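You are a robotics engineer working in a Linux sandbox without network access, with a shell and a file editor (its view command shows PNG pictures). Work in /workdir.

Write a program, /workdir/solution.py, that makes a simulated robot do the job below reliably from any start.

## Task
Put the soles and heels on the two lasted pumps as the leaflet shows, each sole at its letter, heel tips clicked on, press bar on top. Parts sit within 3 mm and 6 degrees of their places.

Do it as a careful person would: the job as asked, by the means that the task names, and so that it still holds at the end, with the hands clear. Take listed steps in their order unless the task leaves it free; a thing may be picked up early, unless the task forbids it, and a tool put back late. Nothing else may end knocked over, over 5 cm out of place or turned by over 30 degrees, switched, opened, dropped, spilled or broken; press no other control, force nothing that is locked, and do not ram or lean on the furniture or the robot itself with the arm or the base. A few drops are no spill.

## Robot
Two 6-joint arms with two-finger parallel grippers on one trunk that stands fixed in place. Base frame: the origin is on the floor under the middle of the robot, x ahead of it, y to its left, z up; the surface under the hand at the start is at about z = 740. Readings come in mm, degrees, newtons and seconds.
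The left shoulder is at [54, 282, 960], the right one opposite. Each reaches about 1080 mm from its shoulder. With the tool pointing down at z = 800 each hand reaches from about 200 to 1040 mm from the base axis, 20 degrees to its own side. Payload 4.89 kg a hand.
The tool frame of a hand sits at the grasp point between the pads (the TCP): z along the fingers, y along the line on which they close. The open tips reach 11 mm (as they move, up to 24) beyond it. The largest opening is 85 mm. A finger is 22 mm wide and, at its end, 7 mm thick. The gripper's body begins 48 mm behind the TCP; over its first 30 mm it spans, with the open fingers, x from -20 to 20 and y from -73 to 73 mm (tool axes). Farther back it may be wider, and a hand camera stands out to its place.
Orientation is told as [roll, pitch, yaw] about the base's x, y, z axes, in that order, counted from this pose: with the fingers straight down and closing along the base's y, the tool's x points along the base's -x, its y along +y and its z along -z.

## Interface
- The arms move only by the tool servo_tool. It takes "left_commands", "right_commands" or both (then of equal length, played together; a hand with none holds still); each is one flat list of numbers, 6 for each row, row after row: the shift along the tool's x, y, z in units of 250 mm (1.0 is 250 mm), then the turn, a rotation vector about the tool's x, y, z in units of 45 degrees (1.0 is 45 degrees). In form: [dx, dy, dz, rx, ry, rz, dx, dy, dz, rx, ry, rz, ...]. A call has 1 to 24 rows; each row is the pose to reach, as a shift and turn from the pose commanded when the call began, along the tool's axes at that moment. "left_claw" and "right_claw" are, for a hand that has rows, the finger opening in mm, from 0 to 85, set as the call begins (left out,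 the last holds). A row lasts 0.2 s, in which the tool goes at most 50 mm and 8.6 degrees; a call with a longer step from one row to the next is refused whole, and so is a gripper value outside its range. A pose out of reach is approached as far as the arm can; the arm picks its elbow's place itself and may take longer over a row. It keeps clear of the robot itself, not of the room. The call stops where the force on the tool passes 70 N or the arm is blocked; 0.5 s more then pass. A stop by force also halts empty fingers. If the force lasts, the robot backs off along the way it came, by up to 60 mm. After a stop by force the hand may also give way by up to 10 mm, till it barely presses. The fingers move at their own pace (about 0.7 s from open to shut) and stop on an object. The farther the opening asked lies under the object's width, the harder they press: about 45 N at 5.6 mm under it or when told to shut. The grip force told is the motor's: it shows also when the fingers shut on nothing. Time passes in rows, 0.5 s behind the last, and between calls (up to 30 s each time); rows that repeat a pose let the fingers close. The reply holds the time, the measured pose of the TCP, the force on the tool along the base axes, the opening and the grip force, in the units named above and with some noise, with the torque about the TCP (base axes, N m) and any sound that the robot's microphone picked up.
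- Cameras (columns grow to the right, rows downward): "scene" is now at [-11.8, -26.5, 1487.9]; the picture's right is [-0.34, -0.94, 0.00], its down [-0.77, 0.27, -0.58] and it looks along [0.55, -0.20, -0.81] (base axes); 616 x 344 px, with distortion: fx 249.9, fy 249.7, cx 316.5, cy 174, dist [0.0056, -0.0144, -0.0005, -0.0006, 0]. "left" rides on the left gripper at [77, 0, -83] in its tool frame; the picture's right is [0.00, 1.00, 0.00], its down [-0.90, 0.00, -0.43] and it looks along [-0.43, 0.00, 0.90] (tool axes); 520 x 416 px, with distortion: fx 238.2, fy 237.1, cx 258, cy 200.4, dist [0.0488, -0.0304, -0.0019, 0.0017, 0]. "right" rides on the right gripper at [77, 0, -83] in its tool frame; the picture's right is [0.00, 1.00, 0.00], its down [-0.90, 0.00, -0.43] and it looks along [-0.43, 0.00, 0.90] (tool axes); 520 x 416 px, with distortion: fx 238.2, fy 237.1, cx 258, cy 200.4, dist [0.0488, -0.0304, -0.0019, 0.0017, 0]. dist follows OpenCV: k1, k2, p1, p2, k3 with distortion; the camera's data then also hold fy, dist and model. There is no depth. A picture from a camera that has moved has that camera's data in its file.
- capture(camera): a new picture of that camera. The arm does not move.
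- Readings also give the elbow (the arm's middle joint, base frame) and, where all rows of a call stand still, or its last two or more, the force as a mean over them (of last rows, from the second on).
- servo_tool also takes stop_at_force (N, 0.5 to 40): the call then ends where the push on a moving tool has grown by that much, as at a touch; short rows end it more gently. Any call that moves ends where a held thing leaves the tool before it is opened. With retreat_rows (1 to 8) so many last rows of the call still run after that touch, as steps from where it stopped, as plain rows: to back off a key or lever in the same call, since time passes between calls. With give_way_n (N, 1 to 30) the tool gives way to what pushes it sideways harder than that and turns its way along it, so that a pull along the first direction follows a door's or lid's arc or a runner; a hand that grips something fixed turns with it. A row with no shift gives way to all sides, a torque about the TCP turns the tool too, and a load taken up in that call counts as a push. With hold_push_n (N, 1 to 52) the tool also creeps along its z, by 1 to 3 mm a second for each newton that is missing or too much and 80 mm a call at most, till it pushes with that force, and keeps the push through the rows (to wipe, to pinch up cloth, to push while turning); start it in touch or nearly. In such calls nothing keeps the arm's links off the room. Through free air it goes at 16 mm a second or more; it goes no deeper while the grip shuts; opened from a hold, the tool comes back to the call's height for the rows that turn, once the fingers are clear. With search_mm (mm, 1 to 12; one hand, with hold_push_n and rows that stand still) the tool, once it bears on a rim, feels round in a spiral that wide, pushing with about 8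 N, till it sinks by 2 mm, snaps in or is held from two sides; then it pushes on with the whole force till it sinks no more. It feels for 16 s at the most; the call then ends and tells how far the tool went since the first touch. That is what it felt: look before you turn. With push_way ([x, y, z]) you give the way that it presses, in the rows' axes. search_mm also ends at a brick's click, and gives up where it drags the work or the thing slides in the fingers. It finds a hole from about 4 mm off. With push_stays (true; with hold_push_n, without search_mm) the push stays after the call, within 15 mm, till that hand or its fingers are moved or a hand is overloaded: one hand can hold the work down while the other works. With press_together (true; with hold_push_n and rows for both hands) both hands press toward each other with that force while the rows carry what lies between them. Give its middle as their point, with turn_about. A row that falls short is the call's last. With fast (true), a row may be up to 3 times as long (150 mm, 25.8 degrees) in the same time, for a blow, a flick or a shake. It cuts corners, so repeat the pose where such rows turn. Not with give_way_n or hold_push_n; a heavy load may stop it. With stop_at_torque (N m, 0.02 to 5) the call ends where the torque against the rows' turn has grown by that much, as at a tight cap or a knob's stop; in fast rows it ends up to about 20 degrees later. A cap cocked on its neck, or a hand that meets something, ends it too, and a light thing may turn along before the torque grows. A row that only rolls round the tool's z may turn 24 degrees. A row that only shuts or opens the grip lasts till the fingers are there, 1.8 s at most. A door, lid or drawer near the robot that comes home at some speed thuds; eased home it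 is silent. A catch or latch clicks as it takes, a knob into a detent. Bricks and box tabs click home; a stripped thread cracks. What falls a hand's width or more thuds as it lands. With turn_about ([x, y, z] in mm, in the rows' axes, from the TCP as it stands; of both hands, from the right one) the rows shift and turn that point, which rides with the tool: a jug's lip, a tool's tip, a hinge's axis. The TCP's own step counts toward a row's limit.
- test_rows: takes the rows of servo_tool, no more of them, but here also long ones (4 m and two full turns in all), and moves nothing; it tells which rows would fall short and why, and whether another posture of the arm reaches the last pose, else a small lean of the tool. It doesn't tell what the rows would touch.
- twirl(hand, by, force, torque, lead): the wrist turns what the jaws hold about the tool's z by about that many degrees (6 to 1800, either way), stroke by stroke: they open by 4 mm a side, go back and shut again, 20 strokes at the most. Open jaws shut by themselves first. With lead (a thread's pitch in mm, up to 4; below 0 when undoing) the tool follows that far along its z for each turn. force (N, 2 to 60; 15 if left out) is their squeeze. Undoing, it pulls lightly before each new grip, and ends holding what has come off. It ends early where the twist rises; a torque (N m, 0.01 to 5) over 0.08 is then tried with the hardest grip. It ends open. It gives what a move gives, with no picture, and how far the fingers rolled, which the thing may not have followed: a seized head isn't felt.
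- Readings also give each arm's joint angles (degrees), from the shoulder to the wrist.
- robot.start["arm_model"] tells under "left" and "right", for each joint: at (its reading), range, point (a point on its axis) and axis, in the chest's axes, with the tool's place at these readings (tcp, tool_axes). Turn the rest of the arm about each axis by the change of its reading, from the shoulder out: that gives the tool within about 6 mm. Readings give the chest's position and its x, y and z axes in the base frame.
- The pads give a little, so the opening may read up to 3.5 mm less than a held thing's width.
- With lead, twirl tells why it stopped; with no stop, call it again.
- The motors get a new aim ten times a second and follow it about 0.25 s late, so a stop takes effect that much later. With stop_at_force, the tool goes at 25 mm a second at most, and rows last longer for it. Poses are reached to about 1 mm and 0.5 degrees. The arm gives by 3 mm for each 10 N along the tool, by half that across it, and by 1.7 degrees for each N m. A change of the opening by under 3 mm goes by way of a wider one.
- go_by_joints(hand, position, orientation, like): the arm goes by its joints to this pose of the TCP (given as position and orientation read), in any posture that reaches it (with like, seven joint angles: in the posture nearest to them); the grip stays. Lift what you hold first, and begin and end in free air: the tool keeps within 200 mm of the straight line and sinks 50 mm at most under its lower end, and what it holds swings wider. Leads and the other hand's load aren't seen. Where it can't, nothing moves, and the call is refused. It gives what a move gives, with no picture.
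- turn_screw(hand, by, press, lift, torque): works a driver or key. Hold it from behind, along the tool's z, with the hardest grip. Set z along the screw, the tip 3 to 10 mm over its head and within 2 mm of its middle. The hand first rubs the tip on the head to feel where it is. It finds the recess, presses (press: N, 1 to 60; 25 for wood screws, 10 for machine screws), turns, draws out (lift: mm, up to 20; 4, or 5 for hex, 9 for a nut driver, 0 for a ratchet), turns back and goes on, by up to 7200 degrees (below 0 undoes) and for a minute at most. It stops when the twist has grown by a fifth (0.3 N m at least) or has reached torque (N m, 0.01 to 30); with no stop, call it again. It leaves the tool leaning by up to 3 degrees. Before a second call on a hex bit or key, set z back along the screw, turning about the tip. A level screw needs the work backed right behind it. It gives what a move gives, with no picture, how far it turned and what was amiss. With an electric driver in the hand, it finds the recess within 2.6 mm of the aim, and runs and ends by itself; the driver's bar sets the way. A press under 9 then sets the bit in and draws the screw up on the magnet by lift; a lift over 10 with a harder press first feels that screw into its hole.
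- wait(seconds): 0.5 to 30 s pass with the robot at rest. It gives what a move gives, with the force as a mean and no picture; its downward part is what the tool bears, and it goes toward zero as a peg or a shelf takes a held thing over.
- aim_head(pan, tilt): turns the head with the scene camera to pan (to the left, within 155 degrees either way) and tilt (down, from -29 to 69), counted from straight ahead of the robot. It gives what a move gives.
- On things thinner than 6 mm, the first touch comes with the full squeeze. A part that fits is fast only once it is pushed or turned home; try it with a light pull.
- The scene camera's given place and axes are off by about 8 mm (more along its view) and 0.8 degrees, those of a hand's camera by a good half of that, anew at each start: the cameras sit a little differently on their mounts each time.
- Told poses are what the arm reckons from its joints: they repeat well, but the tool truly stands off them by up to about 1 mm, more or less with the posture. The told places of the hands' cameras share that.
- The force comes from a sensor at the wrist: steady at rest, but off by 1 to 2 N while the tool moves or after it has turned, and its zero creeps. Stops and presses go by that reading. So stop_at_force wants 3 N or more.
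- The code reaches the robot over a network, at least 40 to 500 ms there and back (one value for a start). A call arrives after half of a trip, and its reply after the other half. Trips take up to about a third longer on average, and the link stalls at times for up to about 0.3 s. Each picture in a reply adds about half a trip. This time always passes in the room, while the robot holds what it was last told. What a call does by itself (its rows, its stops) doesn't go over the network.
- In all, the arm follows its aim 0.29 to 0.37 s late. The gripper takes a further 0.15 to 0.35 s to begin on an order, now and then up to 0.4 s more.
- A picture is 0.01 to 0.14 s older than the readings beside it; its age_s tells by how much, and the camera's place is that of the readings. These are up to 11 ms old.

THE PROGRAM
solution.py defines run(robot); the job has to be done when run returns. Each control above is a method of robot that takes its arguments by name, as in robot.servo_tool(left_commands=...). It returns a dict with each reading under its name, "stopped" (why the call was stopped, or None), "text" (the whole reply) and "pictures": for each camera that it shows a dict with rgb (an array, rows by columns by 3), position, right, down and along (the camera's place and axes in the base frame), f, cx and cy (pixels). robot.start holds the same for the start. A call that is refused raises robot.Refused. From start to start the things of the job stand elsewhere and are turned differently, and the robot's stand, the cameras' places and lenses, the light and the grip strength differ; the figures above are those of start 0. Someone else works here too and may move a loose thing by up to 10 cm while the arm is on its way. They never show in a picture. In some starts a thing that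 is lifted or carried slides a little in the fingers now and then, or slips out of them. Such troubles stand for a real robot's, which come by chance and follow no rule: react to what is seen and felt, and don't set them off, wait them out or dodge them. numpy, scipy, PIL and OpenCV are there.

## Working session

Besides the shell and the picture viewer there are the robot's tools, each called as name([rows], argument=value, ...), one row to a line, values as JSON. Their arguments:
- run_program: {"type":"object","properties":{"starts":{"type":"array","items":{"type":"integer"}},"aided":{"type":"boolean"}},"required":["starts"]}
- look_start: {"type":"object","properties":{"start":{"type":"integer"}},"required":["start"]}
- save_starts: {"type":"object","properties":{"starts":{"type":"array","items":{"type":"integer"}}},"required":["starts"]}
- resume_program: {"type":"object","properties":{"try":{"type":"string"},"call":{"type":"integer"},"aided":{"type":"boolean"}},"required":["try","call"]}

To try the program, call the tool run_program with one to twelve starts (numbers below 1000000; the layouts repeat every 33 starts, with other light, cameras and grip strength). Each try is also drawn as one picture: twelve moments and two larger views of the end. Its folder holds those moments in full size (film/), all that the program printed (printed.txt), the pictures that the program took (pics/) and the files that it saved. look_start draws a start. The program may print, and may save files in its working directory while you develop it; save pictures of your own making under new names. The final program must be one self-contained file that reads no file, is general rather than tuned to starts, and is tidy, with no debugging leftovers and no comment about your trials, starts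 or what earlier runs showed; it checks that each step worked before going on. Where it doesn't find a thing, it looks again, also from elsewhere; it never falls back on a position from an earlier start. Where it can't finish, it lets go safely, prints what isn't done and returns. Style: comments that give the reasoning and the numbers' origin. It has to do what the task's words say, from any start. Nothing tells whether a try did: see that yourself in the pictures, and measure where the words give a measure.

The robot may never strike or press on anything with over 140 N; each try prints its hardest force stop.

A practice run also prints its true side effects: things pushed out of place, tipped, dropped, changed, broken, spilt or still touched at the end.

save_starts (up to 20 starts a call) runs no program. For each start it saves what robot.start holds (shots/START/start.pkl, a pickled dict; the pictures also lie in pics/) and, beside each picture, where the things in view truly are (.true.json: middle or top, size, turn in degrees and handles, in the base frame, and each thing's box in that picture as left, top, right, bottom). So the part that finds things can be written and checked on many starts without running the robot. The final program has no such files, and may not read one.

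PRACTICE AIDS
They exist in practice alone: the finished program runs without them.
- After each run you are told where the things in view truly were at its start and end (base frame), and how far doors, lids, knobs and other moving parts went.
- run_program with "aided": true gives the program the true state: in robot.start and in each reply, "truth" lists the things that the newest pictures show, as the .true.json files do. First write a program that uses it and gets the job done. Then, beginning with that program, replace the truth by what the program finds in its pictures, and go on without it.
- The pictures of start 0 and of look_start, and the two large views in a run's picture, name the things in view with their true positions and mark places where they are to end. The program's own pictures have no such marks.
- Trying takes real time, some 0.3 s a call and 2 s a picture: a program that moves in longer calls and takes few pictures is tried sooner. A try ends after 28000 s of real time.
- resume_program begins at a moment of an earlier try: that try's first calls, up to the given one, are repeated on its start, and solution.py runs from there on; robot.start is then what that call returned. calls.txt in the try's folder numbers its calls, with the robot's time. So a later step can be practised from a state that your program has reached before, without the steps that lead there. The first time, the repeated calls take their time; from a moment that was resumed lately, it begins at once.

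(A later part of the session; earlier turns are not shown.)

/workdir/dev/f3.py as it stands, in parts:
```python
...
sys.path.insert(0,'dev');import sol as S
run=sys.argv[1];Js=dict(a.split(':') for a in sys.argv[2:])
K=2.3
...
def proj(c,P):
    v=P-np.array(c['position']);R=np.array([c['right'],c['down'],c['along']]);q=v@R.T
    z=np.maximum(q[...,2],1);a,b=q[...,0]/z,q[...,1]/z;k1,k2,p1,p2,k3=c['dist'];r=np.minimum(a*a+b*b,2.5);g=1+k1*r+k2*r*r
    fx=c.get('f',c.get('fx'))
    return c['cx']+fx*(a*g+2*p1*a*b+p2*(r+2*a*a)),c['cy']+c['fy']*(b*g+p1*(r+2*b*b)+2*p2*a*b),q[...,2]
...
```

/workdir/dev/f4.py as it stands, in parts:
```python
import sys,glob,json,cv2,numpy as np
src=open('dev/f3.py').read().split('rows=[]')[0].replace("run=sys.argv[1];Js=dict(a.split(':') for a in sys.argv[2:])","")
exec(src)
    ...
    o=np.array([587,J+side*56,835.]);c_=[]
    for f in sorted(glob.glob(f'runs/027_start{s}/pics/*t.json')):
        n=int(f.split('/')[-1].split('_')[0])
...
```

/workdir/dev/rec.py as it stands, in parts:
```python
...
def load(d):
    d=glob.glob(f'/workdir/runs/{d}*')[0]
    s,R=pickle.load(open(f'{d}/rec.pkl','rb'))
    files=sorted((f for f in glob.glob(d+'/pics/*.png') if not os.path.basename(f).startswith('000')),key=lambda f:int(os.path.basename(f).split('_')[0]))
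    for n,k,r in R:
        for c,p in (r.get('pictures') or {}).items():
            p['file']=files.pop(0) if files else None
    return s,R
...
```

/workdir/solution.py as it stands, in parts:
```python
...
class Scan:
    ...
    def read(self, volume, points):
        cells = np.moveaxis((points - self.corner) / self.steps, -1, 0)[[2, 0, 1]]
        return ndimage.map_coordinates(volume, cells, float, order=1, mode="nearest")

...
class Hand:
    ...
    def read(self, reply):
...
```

```bash
cd /workdir && sed -n '1345,1475p;1628,1784p' solution.py
```

```text
# ------------------------------------------------------------------------------------------------
# Choosing a grip
# ------------------------------------------------------------------------------------------------

def across(kind, x):
    """A site where the pads can take the part: its frame (on the underside, closing along y), width and height."""
    body, sides = kind.body, kind.rim[np.abs(kind.rim[:, 0, 0] - x) < 11, 1]
    ahead, aside, _ = np.sign(sides[:, 0].round(2)) @ sides
    frame = flat([x, 0, body.bottom(x)], np.degrees(np.arctan2(aside, ahead)))
    y = apply(inverse(frame), kind.skin[np.abs(kind.skin[:, 0] - x) < 11])[:, 1]
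    slope = np.degrees(np.arctan2(body.bottom(x + 5) - body.bottom(x - 5), 10))
    return (frame @ shift(0, (y.min() + y.max()) / 2, 0) @ turn([0, -slope, 0]), np.ptp(y),
            float(body.top(x) - body.bottom(x)))


def lengthwise(kind):
    return flat([kind.centre[0], 0, 0], 90), kind.body.high[0] - kind.body.low[0], kind.body.high[2]


def askew(kind, heading):
    """Between the two outermost points at any heading. The part may turn in such a grip."""
    skin = apply(turn([0, 0, -heading]), kind.skin)
    x, y, _ = (skin[skin[:, 1].argmin()] + skin[skin[:, 1].argmax()]) / 2
    return turn([0, 0, heading]) @ shift(x, y, 0), np.ptp(skin[:, 1]), kind.body.high[2]


def by_faces(sites):
    """The same sites for a part that lies on its side."""
    return [((frame @ shift(0, 0, height / 2) @ turn([roll, 0, 0]) @ shift(0, 0, -width / 2), height, width),
             penalty + 1) for (frame, width, height), penalty in sites for roll in (90, -90)]


def grip_sites(kind, only_to_move, ahead):
    """The sites worth trying, each with a penalty. On long parts they lie `ahead` of the usual ones."""
    if kind is SHANK:  # best near its holes, where an error in heading matters least
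        sites = [(across(kind, x + ahead), 0 if only_to_move else 0.05 * abs(x - 10))
                 for x in (-8, 10, 28, 50, 75, 100)]
        return sites + by_faces(sites) * only_to_move
    if kind in SOLES.values():  # where its sides are parallel
        return [(across(kind, x + ahead), penalty) for x, penalty in ((5, 3), (50, 0), (66, 1), (140, 4))]
    if kind is BAR:  # it is heavy, and would tip in the fingers
        sites = [(across(kind, x + ahead), abs(x) / 12) for x in (0, -34, 34, -60, 60)]
        return sites + by_faces(sites[1:]) * only_to_move
    others = [(askew(kind, heading), 7) for heading in (-68, -45, -22, 22, 45, 68)] * only_to_move
    if kind in (CORK, PAD):
        return [(lengthwise(kind), 0), (across(kind, -10), 4)] + others
    return [(across(kind, 8), 0), (lengthwise(kind), 2.5)] + others


class Grip:
    """The tool's pose in the part's frame, and what the planner has worked out for it."""

    def __init__(self, thing, tool, width, bite, cost):
        self.kind, self.guise, self.spot = thing.kind, thing.guise, thing.centre
        self.tool, self.width, self.bite, self.cost = tool, width, bite, cost
        self.hand = self.opening = self.way_in = self.way_out = self.goal = self.drop = self.taken = None

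    def over(self, height):
        """The tool's pose that holds the part so high over its goal."""
        return shift(height * UP) @ self.goal @ self.tool

    def height(self):
        return (self.hand.pose @ inverse(self.tool))[2, 3] - self.goal[2, 3]

    def releases(self):
        """Ways to let go of the part over the bench, the best first: cost, pose, and the guise it ends in.

        A part that has fallen over is stood on an edge, leaning so that it tips right side up. The
        tip would balance at 80 degrees, the block at 74, the bar, sideways, at 58. Failing that, the
        part is laid down as it was.
        """
        kind, fingers, body = self.kind, finger_points(self.width + 10), body_points(self.width + 10)
        lying, tilts = kind.rests[0], (12, 24, 36, 48, 58, 66) + (72,) * (kind is TIP)
        ways = [(tilt / 12, lying @ turn(sign * tilt * axis), kind) for tilt in tilts for axis in np.eye(3)[:2]
                for sign in (1, -1) if tilt < 40 or axis[1] or kind.radius < 40]
        for cost, pose, guise in [(0, lying, kind), *ways, (15, self.guise.rests[0], self.guise)]:
            pose = standing(kind, pose)
            tool, skin = pose @ self.tool, apply(pose, kind.skin)
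            fall = max(0, 0.3 - apply(tool, fingers)[:, 2].min(), 3 - apply(tool, body)[:, 2].min())
            length, to_palm = (np.linalg.norm(points - skin[skin[:, 2].argmin()], axis=1)
                               for points in (skin, apply(tool, body[np.abs(body[:, 1]) < 22])))
            caught = guise is kind and (lying @ self.tool)[2, 2] > 0.3 and length.max() + 5 > to_palm.min()
            if fall < 12 and not caught and tool[2, 2] < 0 and apply(tool, -WRIST_TO_TCP * UP)[2] > 110:
                yield cost, shift(fall * UP) @ pose, guise


def standing(kind, pose):
    """The pose, shifted so that the part stands on the origin."""
    return shift(-np.r_[apply(pose, kind.centre)[:2], apply(pose, kind.skin)[:, 2].min()]) @ pose


def possible_grips(thing, only_to_move, between):
    """The tool may lean about the line on which it closes; for a mere move also a little across it.

    `between` is added to all the sites, rolls and pitches.
    """
    grips, enough = [], 5.5 if thing.kind is SHANK else 4.4  # a thin part pops out of the very tips
    rolls = np.add((0, -6, 6, -13, 13, -24, 24, -34, 34) if only_to_move else (0,), between[1])
    for (frame, width, height), penalty in grip_sites(thing.kind, only_to_move, between[0]):
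        upright = (thing.pose @ frame)[2, 2]
        if abs(upright) < 0.3:  # one finger would have to get under the part
            continue
        if upright < 0 and only_to_move:
            frame = frame @ turn([180, 0, 0], np.array([0, 0, height / 2]))
        for roll, pitch in itertools.product(rolls, np.arange(-70, 71, 10) + between[2]):
            lean = turn([roll, 0, 0]) @ turn([0, pitch, 0])
            slant = angle((thing.pose @ frame @ lean)[:3, 2], UP)
            if slant > 68:
                continue
            corner = 11 * np.clip(pitch / 25, -1, 1)  # a leaning pad grips with its lower corner
            rise = (11 - abs(corner)) * abs(np.sin(np.radians(pitch))) - width / 2 * abs(np.tan(np.radians(roll)))
            for bite, flip in itertools.product({2.4, 3.3, 4.4, 5.5, 7, max(height - 1.5, 3.3)}, (0, 180)):
                tool = (frame @ shift(0, 0, height - bite + rise) @ lean @ shift(-corner, 0, finger_reach(width))
                        @ DOWN @ turn([0, 0, flip]))
                shallow = 2 * max(enough - bite, 0) + 0.25 * max(height - 1.5 - bite, 0) + 0.1 * max(bite - height, 0)
                cost = penalty + shallow + 0.06 * abs(pitch) + 0.2 * abs(roll) + 0.02 * slant
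                grips.append(Grip(thing, tool, width, bite, cost))
    return sorted(grips, key=lambda grip: grip.cost)


def along(pose, offsets, spacing=10):
    """The pose carried through these offsets, in small steps."""
    corners = np.vstack([np.zeros(3), offsets])
    return np.array([shift(point) @ pose for a, b in zip(corners, corners[1:])
                     for point in np.linspace(a, b, int(np.linalg.norm(b - a) / spacing) + 2)[1:]])


class Planner(Lookout):
    def ways_out(self, thing):
# ------------------------------------------------------------------------------------------------

class Handler(Planner):
    def confirm(self, hand, thing):
        new = self.look_closely(hand, thing)
        self.things.remove(thing)
        if new is None:
            self.phantoms.append(thing)
            self.look_around(thing.centre)
            raise Setback("the %s is not where it was seen" % thing.kind.name)
        self.things.append(new)
        return new

    def neighbour(self, thing, points, reach):
        """The loose part, other than this one, that is nearest to the points, if it is within reach."""
        others = [(other.distance(points).min(), other) for other in self.things
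                  if other.kind in STOCK and not other.fitted and other is not thing]
        return min(others + [(reach, None)], key=lambda other: other[0])[1]

    def plan(self, thing, step):
        """A grip that puts the part on or, if there is no good one, a grip to move it to open bench."""
        grip = step and self.best_grip(thing, step)
        if not grip or grip.cost > 10:
            grip = self.best_grip(thing, limit=grip.cost - 7 if grip else 40) or grip
        for care in np.repeat((1, 0.5, 0), 4):  # in a tight spot, half a step or a millimetre decides
            grip = grip or self.best_grip(thing, None, 40, self.random.uniform(-1, 1, 3) * (10, 4, 5), care)
        return grip

    def hindrance(self, thing):
        """The nearest loose part, if it is only for loose parts that there is no room to grip this one."""
        cleared = copy.copy(self)
        cleared.things = [other for other in self.things if other.kind not in STOCK or other.fitted]
        return cleared.plan(thing, None) and self.neighbour(thing, apply(thing.pose, thing.kind.skin), 90)

    def take(self, thing, step, depth=0):
        """Take the part, or else what is in its way. Gives the grip; it has a goal if it is for the step.

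        The hand that will take it looks at it first, since the two arms' errors differ.
        """
        face = apply(thing.pose, thing.kind.face)
        blocker = self.neighbour(thing, np.vstack([face + height * UP for height in (2, 4, 6)]), 0)
        looked = []
        while not blocker or depth > 1:
            grip = self.plan(thing, step)
            hand = grip.hand if grip else self.nearer_hand(apply(thing.pose, thing.kind.skin), 200)
            if hand not in looked:
                thing = self.confirm(hand, thing)
                looked.append(hand)
            elif grip:
                if sum(np.linalg.norm(old.spot - thing.centre) < 15 for old in self.failed_grips) > 3:
                    self.rake(thing)
                self.pick(thing, grip)
                return grip
            else:
                blocker = self.hindrance(thing)
                if not blocker or depth > 1:
                    self.rake(thing)
                    raise Setback("the fingers can't get at the " + thing.kind.name)
        return self.take(blocker, None, depth + 1)

    def rake(self, thing):
        """Push a part away from a spot where it can't be gripped, if there is a way to, and begin anew."""
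        hand, pose, stroke = self.best_stroke(thing)
        if not hand:
            return
        self.use(hand)
        self.move(hand, shift(25 * UP) @ pose, 0)
        if hand.feel(pose, 5, 2):
            pose = shift(UP) @ hand.pose
        hand.feel(shift(stroke) @ pose, 6, 3, stroke)
        self.things.remove(thing)
        self.things.append(Thing(thing.guise, shift(0.85 * (hand.pose - pose)[:3, 3]) @ thing.pose))
        hand.play([*along(hand.pose, [-0.05 * stroke, 25 * UP])])
        raise Setback("the %s couldn't be gripped where it lay, and has been pushed out" % thing.kind.name)

    def pick(self, thing, grip):
        hand, pose, name = grip.hand, thing.pose @ grip.tool, thing.kind.name
        above = shift(grip.way_in) @ pose
        self.failed_grips.append(grip)  # until it has worked, or turned out not to be at fault
        self.use(hand)
        self.move(hand, above, grip.opening)
        if not any(max(gap(thing.pose, doubted)) < 3 for doubted in self.doubted):
            picture = hand.look()
            seen, share = fit(thing.guise, thing.pose, [picture], spread=(0.5, 0.5, 0.5, 1, 1, 1))
            if share < 0.3 or gap(seen, thing.pose, thing.kind.centre)[0] > 2.5:
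                self.doubted.append(thing.pose)  # if a new look finds it there again, this view is just poor
                self.failed_grips.pop()
                raise Setback("the %s seems to have been moved" % name)
        if not hand.feel(shift(grip.way_in / 6) @ pose, 6, 4, -grip.way_in):
            hand.feel(pose, 6, 1.5, -grip.way_in)
        if gap(hand.pose, pose)[0] > 2.5:
            hand.play(hand.line(above))
            raise Setback("the fingers met something over the " + name)
        self.events.clear()
        hand.set_claw(grip.width - 10)
        if not -4.5 < hand.opening - grip.width < 3 or self.lost(grip):
            hand.set_claw(grip.opening)
            hand.play(hand.line(above))
            raise Setback("the fingers did not close on the %s as they should" % name)
        self.things.remove(thing)
        hand.grip, grip.taken = grip, inverse(thing.pose) @ hand.pose
        hand.play([*along(hand.pose, grip.way_out[:1], 4), *along(hand.pose, grip.way_out, 15)[1:]])
        if self.lost(grip):
            raise Setback("the %s slipped out" % name)
        self.failed_grips.pop()

    def lost(self, grip):
        return grip.hand.opening < max(grip.width - 6, 0.3 * grip.width) or self.noticed("left the tool")

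    def sight(self, grip):
        """See how the part sits in the fingers. Says whether it has slid by more than a trifle.

        One picture hardly tells the distance, so the fit is held to the pose in which the part was
        taken, but loosely in height, the way that its weight pulls it.
        """
        if self.lost(grip):
            raise Setback("the %s slipped out" % grip.kind.name)
        picture, tips = grip.hand.look(), apply(grip.taken, UP * finger_reach(grip.width))
        turns = [sign * turned for turned in (10 * grip.taken[:3, 1], 4 * UP) for sign in (1, -1)]
        starts = [np.r_[0, 0, -sunk, 0, 0, 0] for sunk in (0, 5, 10)] + [np.r_[0, 0, 0, turned] for turned in turns]
        pose, share = max((fit(grip.kind, picture.tool @ inverse(grip.taken), [picture], (8, 6, 4, 3, 2, 1.5),
                               (0.5, 0.5, 3, 3, 3, 2), pivot=tips, start=start) for start in starts),
                          key=lambda trial: trial[1])
        if share < 0.5:
            raise Setback("the %s is not to be made out in the fingers" % grip.kind.name)
        before, grip.tool = grip.tool, inverse(pose) @ picture.tool
        distance, degrees = gap(inverse(before), inverse(grip.tool))
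        return distance > 2 or degrees > 4

    @staticmethod
    def let_go(grip):
        hand = grip.hand
        hand.set_claw(max(grip.width, hand.opening) + 8)
        hand.grip = None
        hand.play([shift(height * UP) @ hand.pose for height in (2, 6, 14, 30, 45)])

    def lay_down(self, grip):
        grip.goal, thing = self.free_spot(grip)
        self.move(grip.hand, grip.over(30))
        if not grip.hand.feel(grip.over(6), 5, 4):
            grip.hand.feel(grip.over(0), 5)
        self.let_go(grip)
        self.things.append(thing)

    def free_hands(self):
        """Lay down what a hand still holds, and look for what it has lost."""
        for hand in self.hands:
            if hand.grip and not self.lost(hand.grip):
                self.lay_down(hand.grip)
            if hand.grip:
                point, hand.grip = apply(hand.pose @ inverse(hand.grip.tool), hand.grip.kind.centre), None
                hand.set_claw(hand.claw)  # the loss may still be about to stop a call
                hand.rise(30, 10)
                self.look_around(point)


# ------------------------------------------------------------------------------------------------
```

```bash
cd /workdir && grep -h -B7 "did not close on the cork" runs/026_start*/log.txt runs/025_start*/log.txt | cut -c1-210 | head -90
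```

```text
339  close r cork filler 0.69(639 -403 780)h11 t26 
339  pick r c8.1 tip(0.0 0.0 0.6) z(0.00 0.00 -1.00) x(-0.0 -1.0 0.0) w46/62 drop 3.0 out(0 0 8)
340    play r 1 claw 62  off(0.0 0.1 -0.1) F(-1.4 -1.2 0.1) w 62.5 
343    play r 10  stop_at_f=6  off(-0.0 -0.0 -0.3) F(-0.5 -0.9 0.0) w 62.5 
344    play r 5  stop_at_f=6  off(0.2 0.5 0.1) F(-0.2 -0.1 0.1) w 62.5 
345    play r 1 claw 36  off(-0.4 0.0 0.7) F(-0.9 0.6 1.6) w 36.3 
346    play r 1 claw 62  off(-0.1 0.0 -0.1) F(0.4 0.2 0.2) w 62.5 
347 PRINT cork filler on pump R: the fingers did not close on the cork filler as they should
355  close r cork filler 0.62(626 -403 773)h12 t24 
355  pick r c10.5 tip(-5.7 -0.1 0.4) z(0.17 -0.10 -0.98) x(-1.0 -0.0 -0.2) w40/56 drop None out(0 0 8)
356    play r 1 claw 56  off(0.0 -0.2 0.9) F(15.1 8.6 0.7) w 56.3 
359    play r 10  stop_at_f=6  off(1.2 0.2 -0.6) F(-0.4 -0.1 -0.6) w 56.3 
360    play r 5  stop_at_f=6  off(-0.5 0.2 0.7) F(0.5 0.6 -0.3) w 56.3 
361    play r 1 claw 30  off(-0.3 -0.2 1.2) F(-1.4 1.0 3.2) w 30.4 
362    play r 1 claw 56  off(0.6 -0.1 -1.6) F(-0.3 0.8 0.1) w 56.3 
363 PRINT cork filler on pump R: the fingers did not close on the cork filler as they should
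368  close r cork filler 0.66(626 -412 773)h18 t24 
368  pick r c12.5 tip(-14.3 -0.2 2.5) z(-0.17 0.00 -0.98) x(-1.0 0.0 0.2) w40/56 drop 3.0 out(0 0 8)
369    play r 1 claw 56  off(0.0 0.0 0.1) F(6.4 5.3 -0.6) w 56.3 
372    play r 10  stop_at_f=6  off(-0.1 0.0 -1.0) F(0.3 0.2 -0.4) w 56.3 
373    play r 5  stop_at_f=6  off(-0.2 0.1 0.3) F(0.2 -0.3 0.5) w 56.3 
374    play r 1 claw 30  off(0.0 -0.1 1.1) F(-0.7 0.0 2.6) w 30.4 
375    play r 1 claw 56  off(0.0 0.2 -1.2) F(-0.3 -0.4 0.2) w 56.3 
376 PRINT cork filler on pump R: the fingers did not close on the cork filler as they should
383  close r cork filler 0.67(627 -416 772)h21 t24 
383  pick r c10.1 tip(-14.3 -0.3 0.4) z(-0.17 0.10 -0.98) x(1.0 0.0 -0.2) w40/56 drop None out(0 0 45)
384    play r 1 claw 56  off(0.0 -0.1 0.1) F(7.4 5.5 -0.2) w 56.3 
387    play r 10  stop_at_f=6  off(0.1 -0.0 -0.3) F(-1.5 0.4 0.3) w 56.3 
388    play r 5  stop_at_f=6  off(0.1 0.4 0.2) F(0.9 -0.2 0.0) w 56.3 
389    play r 1 claw 30  off(-0.1 -0.9 2.7) F(-1.0 -2.0 7.0) w 28.8 
390    play r 1 claw 56  off(-0.5 0.0 -0.8) F(0.9 1.0 -0.1) w 56.1 
391 PRINT cork filler on pump R: the fingers did not close on the cork filler as they should
--
176  close r cork filler 0.91(695 -503 756)h-1 t1 
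176  pick r c5.9 tip(0.0 0.0 -0.3) z(0.00 0.00 -1.00) x(-0.0 -1.0 0.0) w46/62 drop 3.0 out(0 0 8)
177    play r 1 claw 62  off(0.1 -0.1 0.2) F(1.1 1.2 -1.5) w 62.3 
180    play r 10  stop_at_f=6  off(0.2 -0.3 -0.4) F(0.2 -0.5 0.9) w 62.3 
181    play r 5  stop_at_f=6  off(-0.7 0.1 0.5) F(-0.5 -0.3 -0.3) w 62.3 
182    play r 1 claw 36  off(0.7 0.0 0.7) F(1.6 0.3 1.0) w 36.5 
183    play r 1 claw 62  off(0.0 0.1 -1.1) F(0.0 -0.3 -0.4) w 62.3 
184 PRINT cork filler on pump R: the fingers did not close on the cork filler as they should
--
154  close r cork filler 0.91(684 -448 756)h1 t1 
154  pick r c5.8 tip(0.0 0.0 -0.3) z(0.00 0.00 -1.00) x(-0.0 -1.0 0.0) w46/62 drop 3.0 out(0 0 8)
155    play r 1 claw 62  off(0.0 0.1 -0.1) F(-1.6 -1.3 -0.5) w 61.9 
158    play r 10  stop_at_f=6  off(0.2 -0.0 0.3) F(0.3 -0.3 0.9) w 61.9 
159    play r 6  stop_at_f=6  off(0.2 0.1 0.2) F(-0.3 0.4 -1.4) w 61.9 
160    play r 1 claw 36  off(0.0 0.0 2.6) F(-1.0 0.2 5.7) w 36.5 
161    play r 1 claw 62  off(0.0 0.0 0.2) F(0.3 0.3 -1.4) w 62.3 
162 PRINT cork filler on pump L: the fingers did not close on the cork filler as they should
--
176  close r cork filler 0.89(693 67 756)h4 t2 
176  pick r c5.9 tip(0.0 0.0 -0.3) z(0.00 0.00 -1.00) x(-0.0 -1.0 0.0) w46/62 drop 3.0 out(0 0 8)
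177    play r 1 claw 62  off(0.0 0.2 -0.1) F(1.8 -1.0 0.6) w 62.4 
180    play r 10  stop_at_f=6  off(0.3 0.4 -0.2) F(-0.3 1.0 0.4) w 62.4 
181    play r 5  stop_at_f=6  off(0.3 -0.5 0.2) F(-0.6 0.0 -0.5) w 62.4 
182    play r 1 claw 36 STOP stopped in row 1 (right hand): the held thing left the tool; off(0.5 0.1 1.6) F(-0.1 -1.2 0.3) w 36.3 
183    play r 1 claw 62  off(0.1 0.0 -0.1) F(0.1 -0.7 0.2) w 62.4 
184 PRINT cork filler on pump R: the fingers did not close on the cork filler as they should
```

```bash
cd /workdir && cat > dev/f5.py <<'E'
import sys,glob,json,cv2,numpy as np
src=open('dev/f3.py').read().split('rows=[]')[0].replace("run=sys.argv[1];Js=dict(a.split(':') for a in sys.argv[2:])","")
exec(src)
rows=[];g=np.arange(-60,60,.75);GX,GY=np.meshgrid(g,g[::-1])
for s,P in((301,(695,90)),(303,(683,13)),(303,(693,-559)),(308,(693,67)),(310,(693,-509))):
    o=np.array([*P,757.]);row=[]
    for f in sorted(glob.glob(f'runs/027_start{s}/pics/*t.json')):
        n=int(f.split('/')[-1].split('_')[0])
        if not 100<n<290:continue
        c=json.load(open(f));u,v,z=proj(c,o)
        if not(50<z<200 and 200<u<320 and 100<v<330):continue
        u,v,z=proj(c,o+np.stack([GX,GY,0*GX],-1));t=cv2.remap(cv2.imread(f[:-4]+'png'),np.float32(u),np.float32(v),cv2.INTER_CUBIC)
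        cv2.putText(t,f"{s} #{n}",(3,14),0,.5,(0,255,0),1);row.append(t)
    row=(row+[row[0]*0]*8)[:8];rows.append(np.hstack(row))
cv2.imwrite('dev/sheet_f5.png',np.vstack(rows))
E
OMP_NUM_THREADS=1 timeout 300 python3 dev/f5.py; sed -n '1474,1627p' solution.py
```

```text
class Planner(Lookout):
    def ways_out(self, thing):
        """Ways to lift the part, with costs: straight up, or first aside from under a shoe or a ledge."""
        skin = thinned(thing.kind.skin, 80)
        near_jig = self.jig.distance(apply(inverse(self.jig_pose) @ thing.pose, skin)).min() < 70
        top = UP * (max(BENCH + SEAT + RISE - thing.low[2], 50) if near_jig else 50)
        ways = []
        for reach in (0, 20, 45, 80, 120):
            for aside, rise in itertools.product(circle(0, 0, reach, 16 if reach else 1), (8, 18, 45)):
                way = [rise * UP, np.r_[aside, rise], np.r_[aside, 0] + top]
                room = self.room(along(thing.pose, way), skin, thing)
                # It may brush along what it leans on at first.
                ways.append((reach / 30 + 1.5 * max(-room[:2].min(), 0) + 1.5 * max(3 - room[2:].min(), 0), way))
        return [way for way in sorted(ways, key=lambda way: way[0]) if way[0] < 14]

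    def check_pick(self, grip, thing, ways_out, care):
        """Fill in the opening and the ways in and out. Gives the cost of their tightness."""
        def body_room(poses, opening):
            return min(self.room(poses, body_points(opening)).min(), self.arm_room(grip.hand, poses).min() + 3)

        pose, choices = thing.pose @ grip.tool, []
        for play, way in itertools.product((8, 5, 3), (45 * UP, -45 * pose[:3, 2])):
            opening = min(grip.width + 2 * play, 85)
            poses = np.vstack([pose[None], along(pose, [3 * UP, way])])
            fingers = self.room(poses, finger_points(opening), thing)
            if fingers[0] > 0.3 * care and fingers[1:].min() > care and (body := body_room(poses, opening)) > 3 * care:
                cost = 1.5 * max(3 - fingers[1:].min(), 0) + 0.3 * max(9 - body, 0) + 12 / play - 1.5
                choices.append((cost, opening, way))
                if cost < 0.9:
                    break
        if choices:
            cost, grip.opening, grip.way_in = min(choices, key=lambda choice: choice[0])
            gripper = np.vstack([finger_points(grip.width)[::2], body_points(grip.width)])
            ends = np.array([shift(way[-1]) @ pose for _, way in ways_out])
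            roomy = (self.arm_room(grip.hand, ends) > 0) & (self.room(ends, body_points(grip.width)) > 5)
            for further, grip.way_out in itertools.islice(itertools.compress(ways_out, roomy), 12):
                poses = along(pose, grip.way_out, 15)
                if self.arm_room(grip.hand, poses).min() > 0 and self.room(poses, gripper, thing).min() > 2 * care:
                    return cost + further
        return np.inf

    def check_place(self, grip, step):
        """Fill in the goal, and how far over it the fingers have to let go. Gives the cost."""
        camera = grip.tool @ MOUNT
        guide = grip.tool[:3, 3] * [1, 0, 0] if step.kind is BAR else np.zeros(3)
        seen = apply(inverse(camera), guide)
        cost = (0.15 * max(angle(camera[:3, 3] - guide, UP) - 45, 0)  # the camera has to see it in the fingers
                + 10 * max(abs(seen[1] / seen[2] + 0.1) - 0.5, 0))
        heights = np.array([0, 1, 2, 3, 4, 5, 6, 7, 8, 10, 12, 15, 25, 35, step.entry + 25])
        for place in step.places:
            goal = self.jig_pose @ place
            poses = np.array([shift(0, 0, height) @ goal @ grip.tool for height in heights])
            tipped = [poses[0] @ turn(4 * axis) for axis in np.r_[np.eye(3), -np.eye(3)]]  # to make up for a slide
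            if self.arm_room(grip.hand, np.array([poses[0], poses[-1], *tipped])).min() < 0:
                continue
            fingers = self.room(poses, np.vstack([finger_points(grip.width), finger_points(grip.width + 8)]))
            grip.drop = heights[np.argmax(fingers > -0.4)]
            body = self.room(poses[heights >= grip.drop], body_points(grip.width + 8)).min()
            if grip.drop <= 10 and fingers[heights >= grip.drop + 3].min() > 1.5 and body > 4:
                grip.goal = goal
                return cost + (0.5 if step.pinned else 1.2) * grip.drop + 0.2 * max(10 - body, 0)
        return np.inf

    def best_grip(self, thing, step=None, limit=30.0, between=(0, 0, 0), care=1.0):
        """The cheapest grip that takes the part to its place or, with no step, just off its spot.

        `care` scales the margins, which are 1 mm for the fingers and 3 mm for the gripper's body.
        """
        best, grips = None, possible_grips(thing, step is None, between)
        ways_out = self.ways_out(thing)
        if not grips or not ways_out:
            return None
        poses, widths = thing.pose @ np.array([grip.tool for grip in grips]), np.array([grip.width for grip in grips])
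        for hand in self.hands:
            roomy = self.arm_room(hand, poses) > 0
            for width in set(widths):
                for points, least in ((body_points(width)[::3], 3), (finger_points(width + 6), 0.3)):
                    some = roomy & (widths == width)
                    roomy[some] = self.room(poses[some], points, thing) > least * care
            for grip in map(copy.copy, itertools.compress(grips, roomy)):
                if grip.cost + ways_out[0][0] >= limit:
                    break
                grip.hand = hand
                grip.cost += 3 * sum(old.kind is grip.kind and old.hand is hand and grip.bite <= old.bite
                                     and max(gap(old.tool, grip.tool)) < 12
                                     for old in self.failed_grips)
                grip.cost += self.check_place(grip, step) if step else next(grip.releases(), [np.inf])[0]
                if grip.cost + ways_out[0][0] < limit:
                    grip.cost += self.check_pick(grip, thing, ways_out, care)
                    if grip.cost < limit:
                        best, limit = grip, grip.cost - 0.2
        return best

    def best_stroke(self, thing, length=60):
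        """A hand and its poses for pushing the part, with shut fingers, to where there is more room over it."""
        skin, fingers = apply(thing.pose, thing.kind.skin), apply_each(VIEWS, finger_points(0))
        lowest = fingers[..., 2].min(1)
        tips = fingers[..., 2] < lowest[:, None] + max(np.ptp(skin[:, 2]), 5)
        middles = np.sum(fingers * tips[..., None], 1) / tips.sum(1)[:, None]
        ways = unit(np.c_[circle(0, 0, 1, 24), np.zeros(24)])
        overhead = thing.centre + length * ways[:, None] + np.outer((100, 130, 160, 270), UP)
        merits = self.distance(overhead, thing, 150).mean(1) + self.random.uniform(0, 8, len(ways))
        for way in ways[np.argsort(-merits)]:
            if self.room(along(shift(2.5 * UP) @ thing.pose, [length * way]), thing.kind.skin, thing).min() < 0.5:
                continue
            poses = VIEWS.copy()
            ahead = np.where(tips, (fingers - middles[:, None]) @ way, 0).max(1)
            poses[:, :3, 3] = thing.centre - middles + np.outer(((skin - thing.centre) @ way).min() - 6 - ahead, way)
            poses[:, 2, 3] = skin[:, 2].min() + 1.5 - lowest
            for hand in self.hands:
                reached = poses[self.arm_room(hand, poses) > 0]
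                for pose in sorted(reached, key=lambda pose: pose[2, 2]):
                    path = along(shift(25 * UP) @ pose, [-25 * UP, length * way - 25 * UP, length * way], 8)
                    if (self.arm_room(hand, path).min() > 0 and self.room(path, body_points(0)).min() > 3
                            and self.room(path, finger_points(0), thing).min() > -1):  # they feel their way
                        return hand, pose, length * way
        return None, None, None

    def free_spot(self, grip):
        """Where to let go of the part on open bench, in the right hand's easy reach, and how it will lie."""
        kind, hand = grip.kind, grip.hand
        spots = np.array([shift(x, y, BENCH) for x in range(320, 600, 20) for y in range(-520, 260, 20)])
        spots = spots[self.arm_room(self.right, spots @ shift(30 * UP) @ DOWN) > 30]
        spots = spots[np.linalg.norm(spots[:, :2, 3] - self.right.base[:2], axis=1) < 780]
        gripper = np.vstack([finger_points(grip.width + 10), body_points(grip.width + 10)])[::4]
        for _, pose, guise in grip.releases():
            points = apply(pose @ grip.tool, gripper)
            points = np.vstack([points[points[:, 2] < 55], apply(pose, kind.skin), apply(pose, kind.face)])
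            choices = []
            for heading in range(0, 360, 20):
                places = spots @ turn([0, 0, heading])
                for height in (0, 50):
                    places = places[self.arm_room(hand, places @ shift(height * UP) @ pose @ grip.tool) > 15]
                if len(places):
                    around = self.open_bench(apply_each(places, points)[..., :2]).min(1)
                    merit = np.minimum(around, 40) - 0.03 * np.linalg.norm((places - hand.pose)[:, :3, 3], axis=1)
                    choices.append((merit.max(), around[merit.argmax()], places[merit.argmax()]))
            _, around, place = max(choices, key=lambda choice: choice[0], default=(0, 0, None))
            if around > 6:
                return place @ pose, Thing(guise, place @ standing(kind, guise.rests[0]))
        raise Setback("no free spot for the " + kind.name)

    def open_bench(self, points):
        """How far points lie from anything that stands on the bench, as seen from above."""
        corner, taken = np.array([0, -1000]), np.ones((1000, 550), np.uint8)
        for thing in self.things:
            cells = (apply(thing.pose, thing.kind.skin)[:, :2] - corner) / 2
            cv2.fillConvexPoly(taken, cv2.convexHull(np.int32(cells)), 0)
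        taken[:, :125] = 0  # the bench's front edge is at x = 195; stay 55 mm behind it
        return 2 * sample(cv2.distanceTransform(taken, cv2.DIST_L2, 5), (points - corner) / 2)


# ------------------------------------------------------------------------------------------------
# Taking, holding and laying down a part
```

View /workdir/dev/sheet_f5.png

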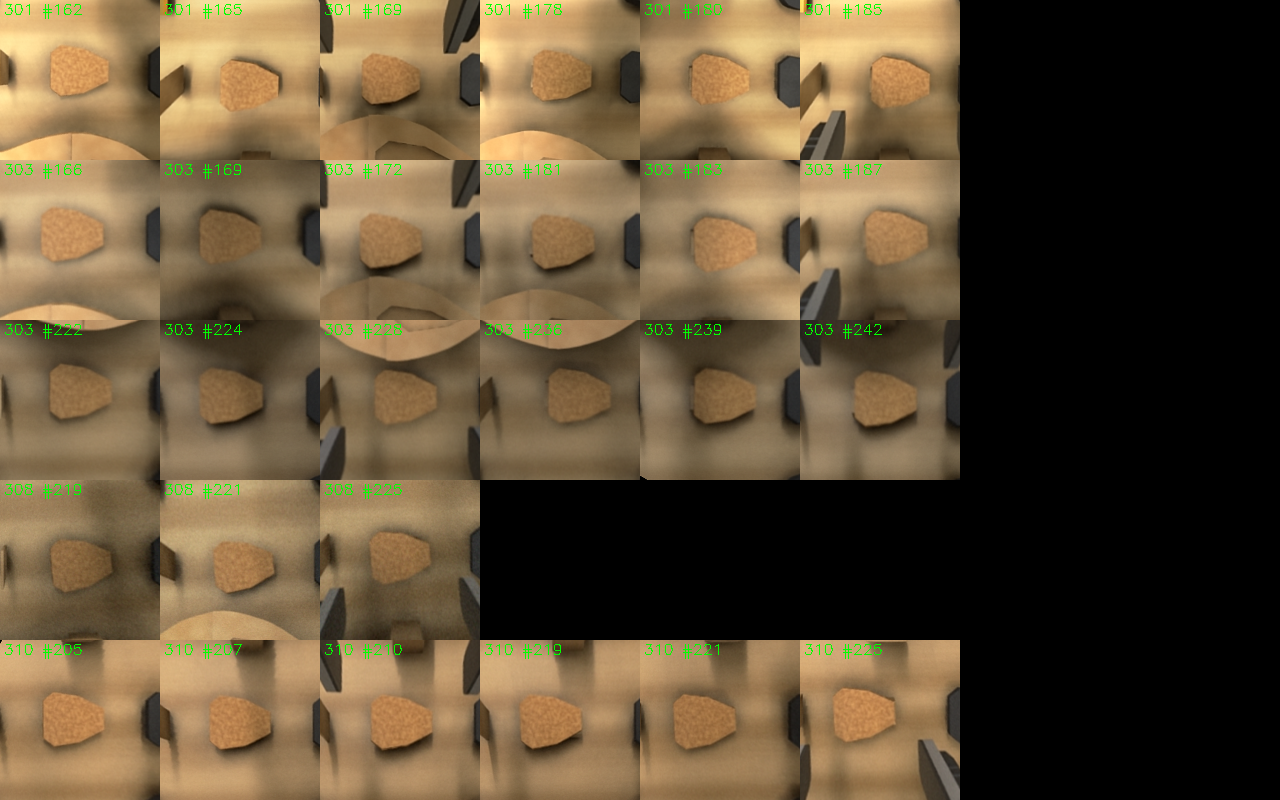

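```bash
cd /workdir; md5sum solution.py
```

```text
43d5d52bfcc9bcff3b36e97310e98ad0  solution.py
```

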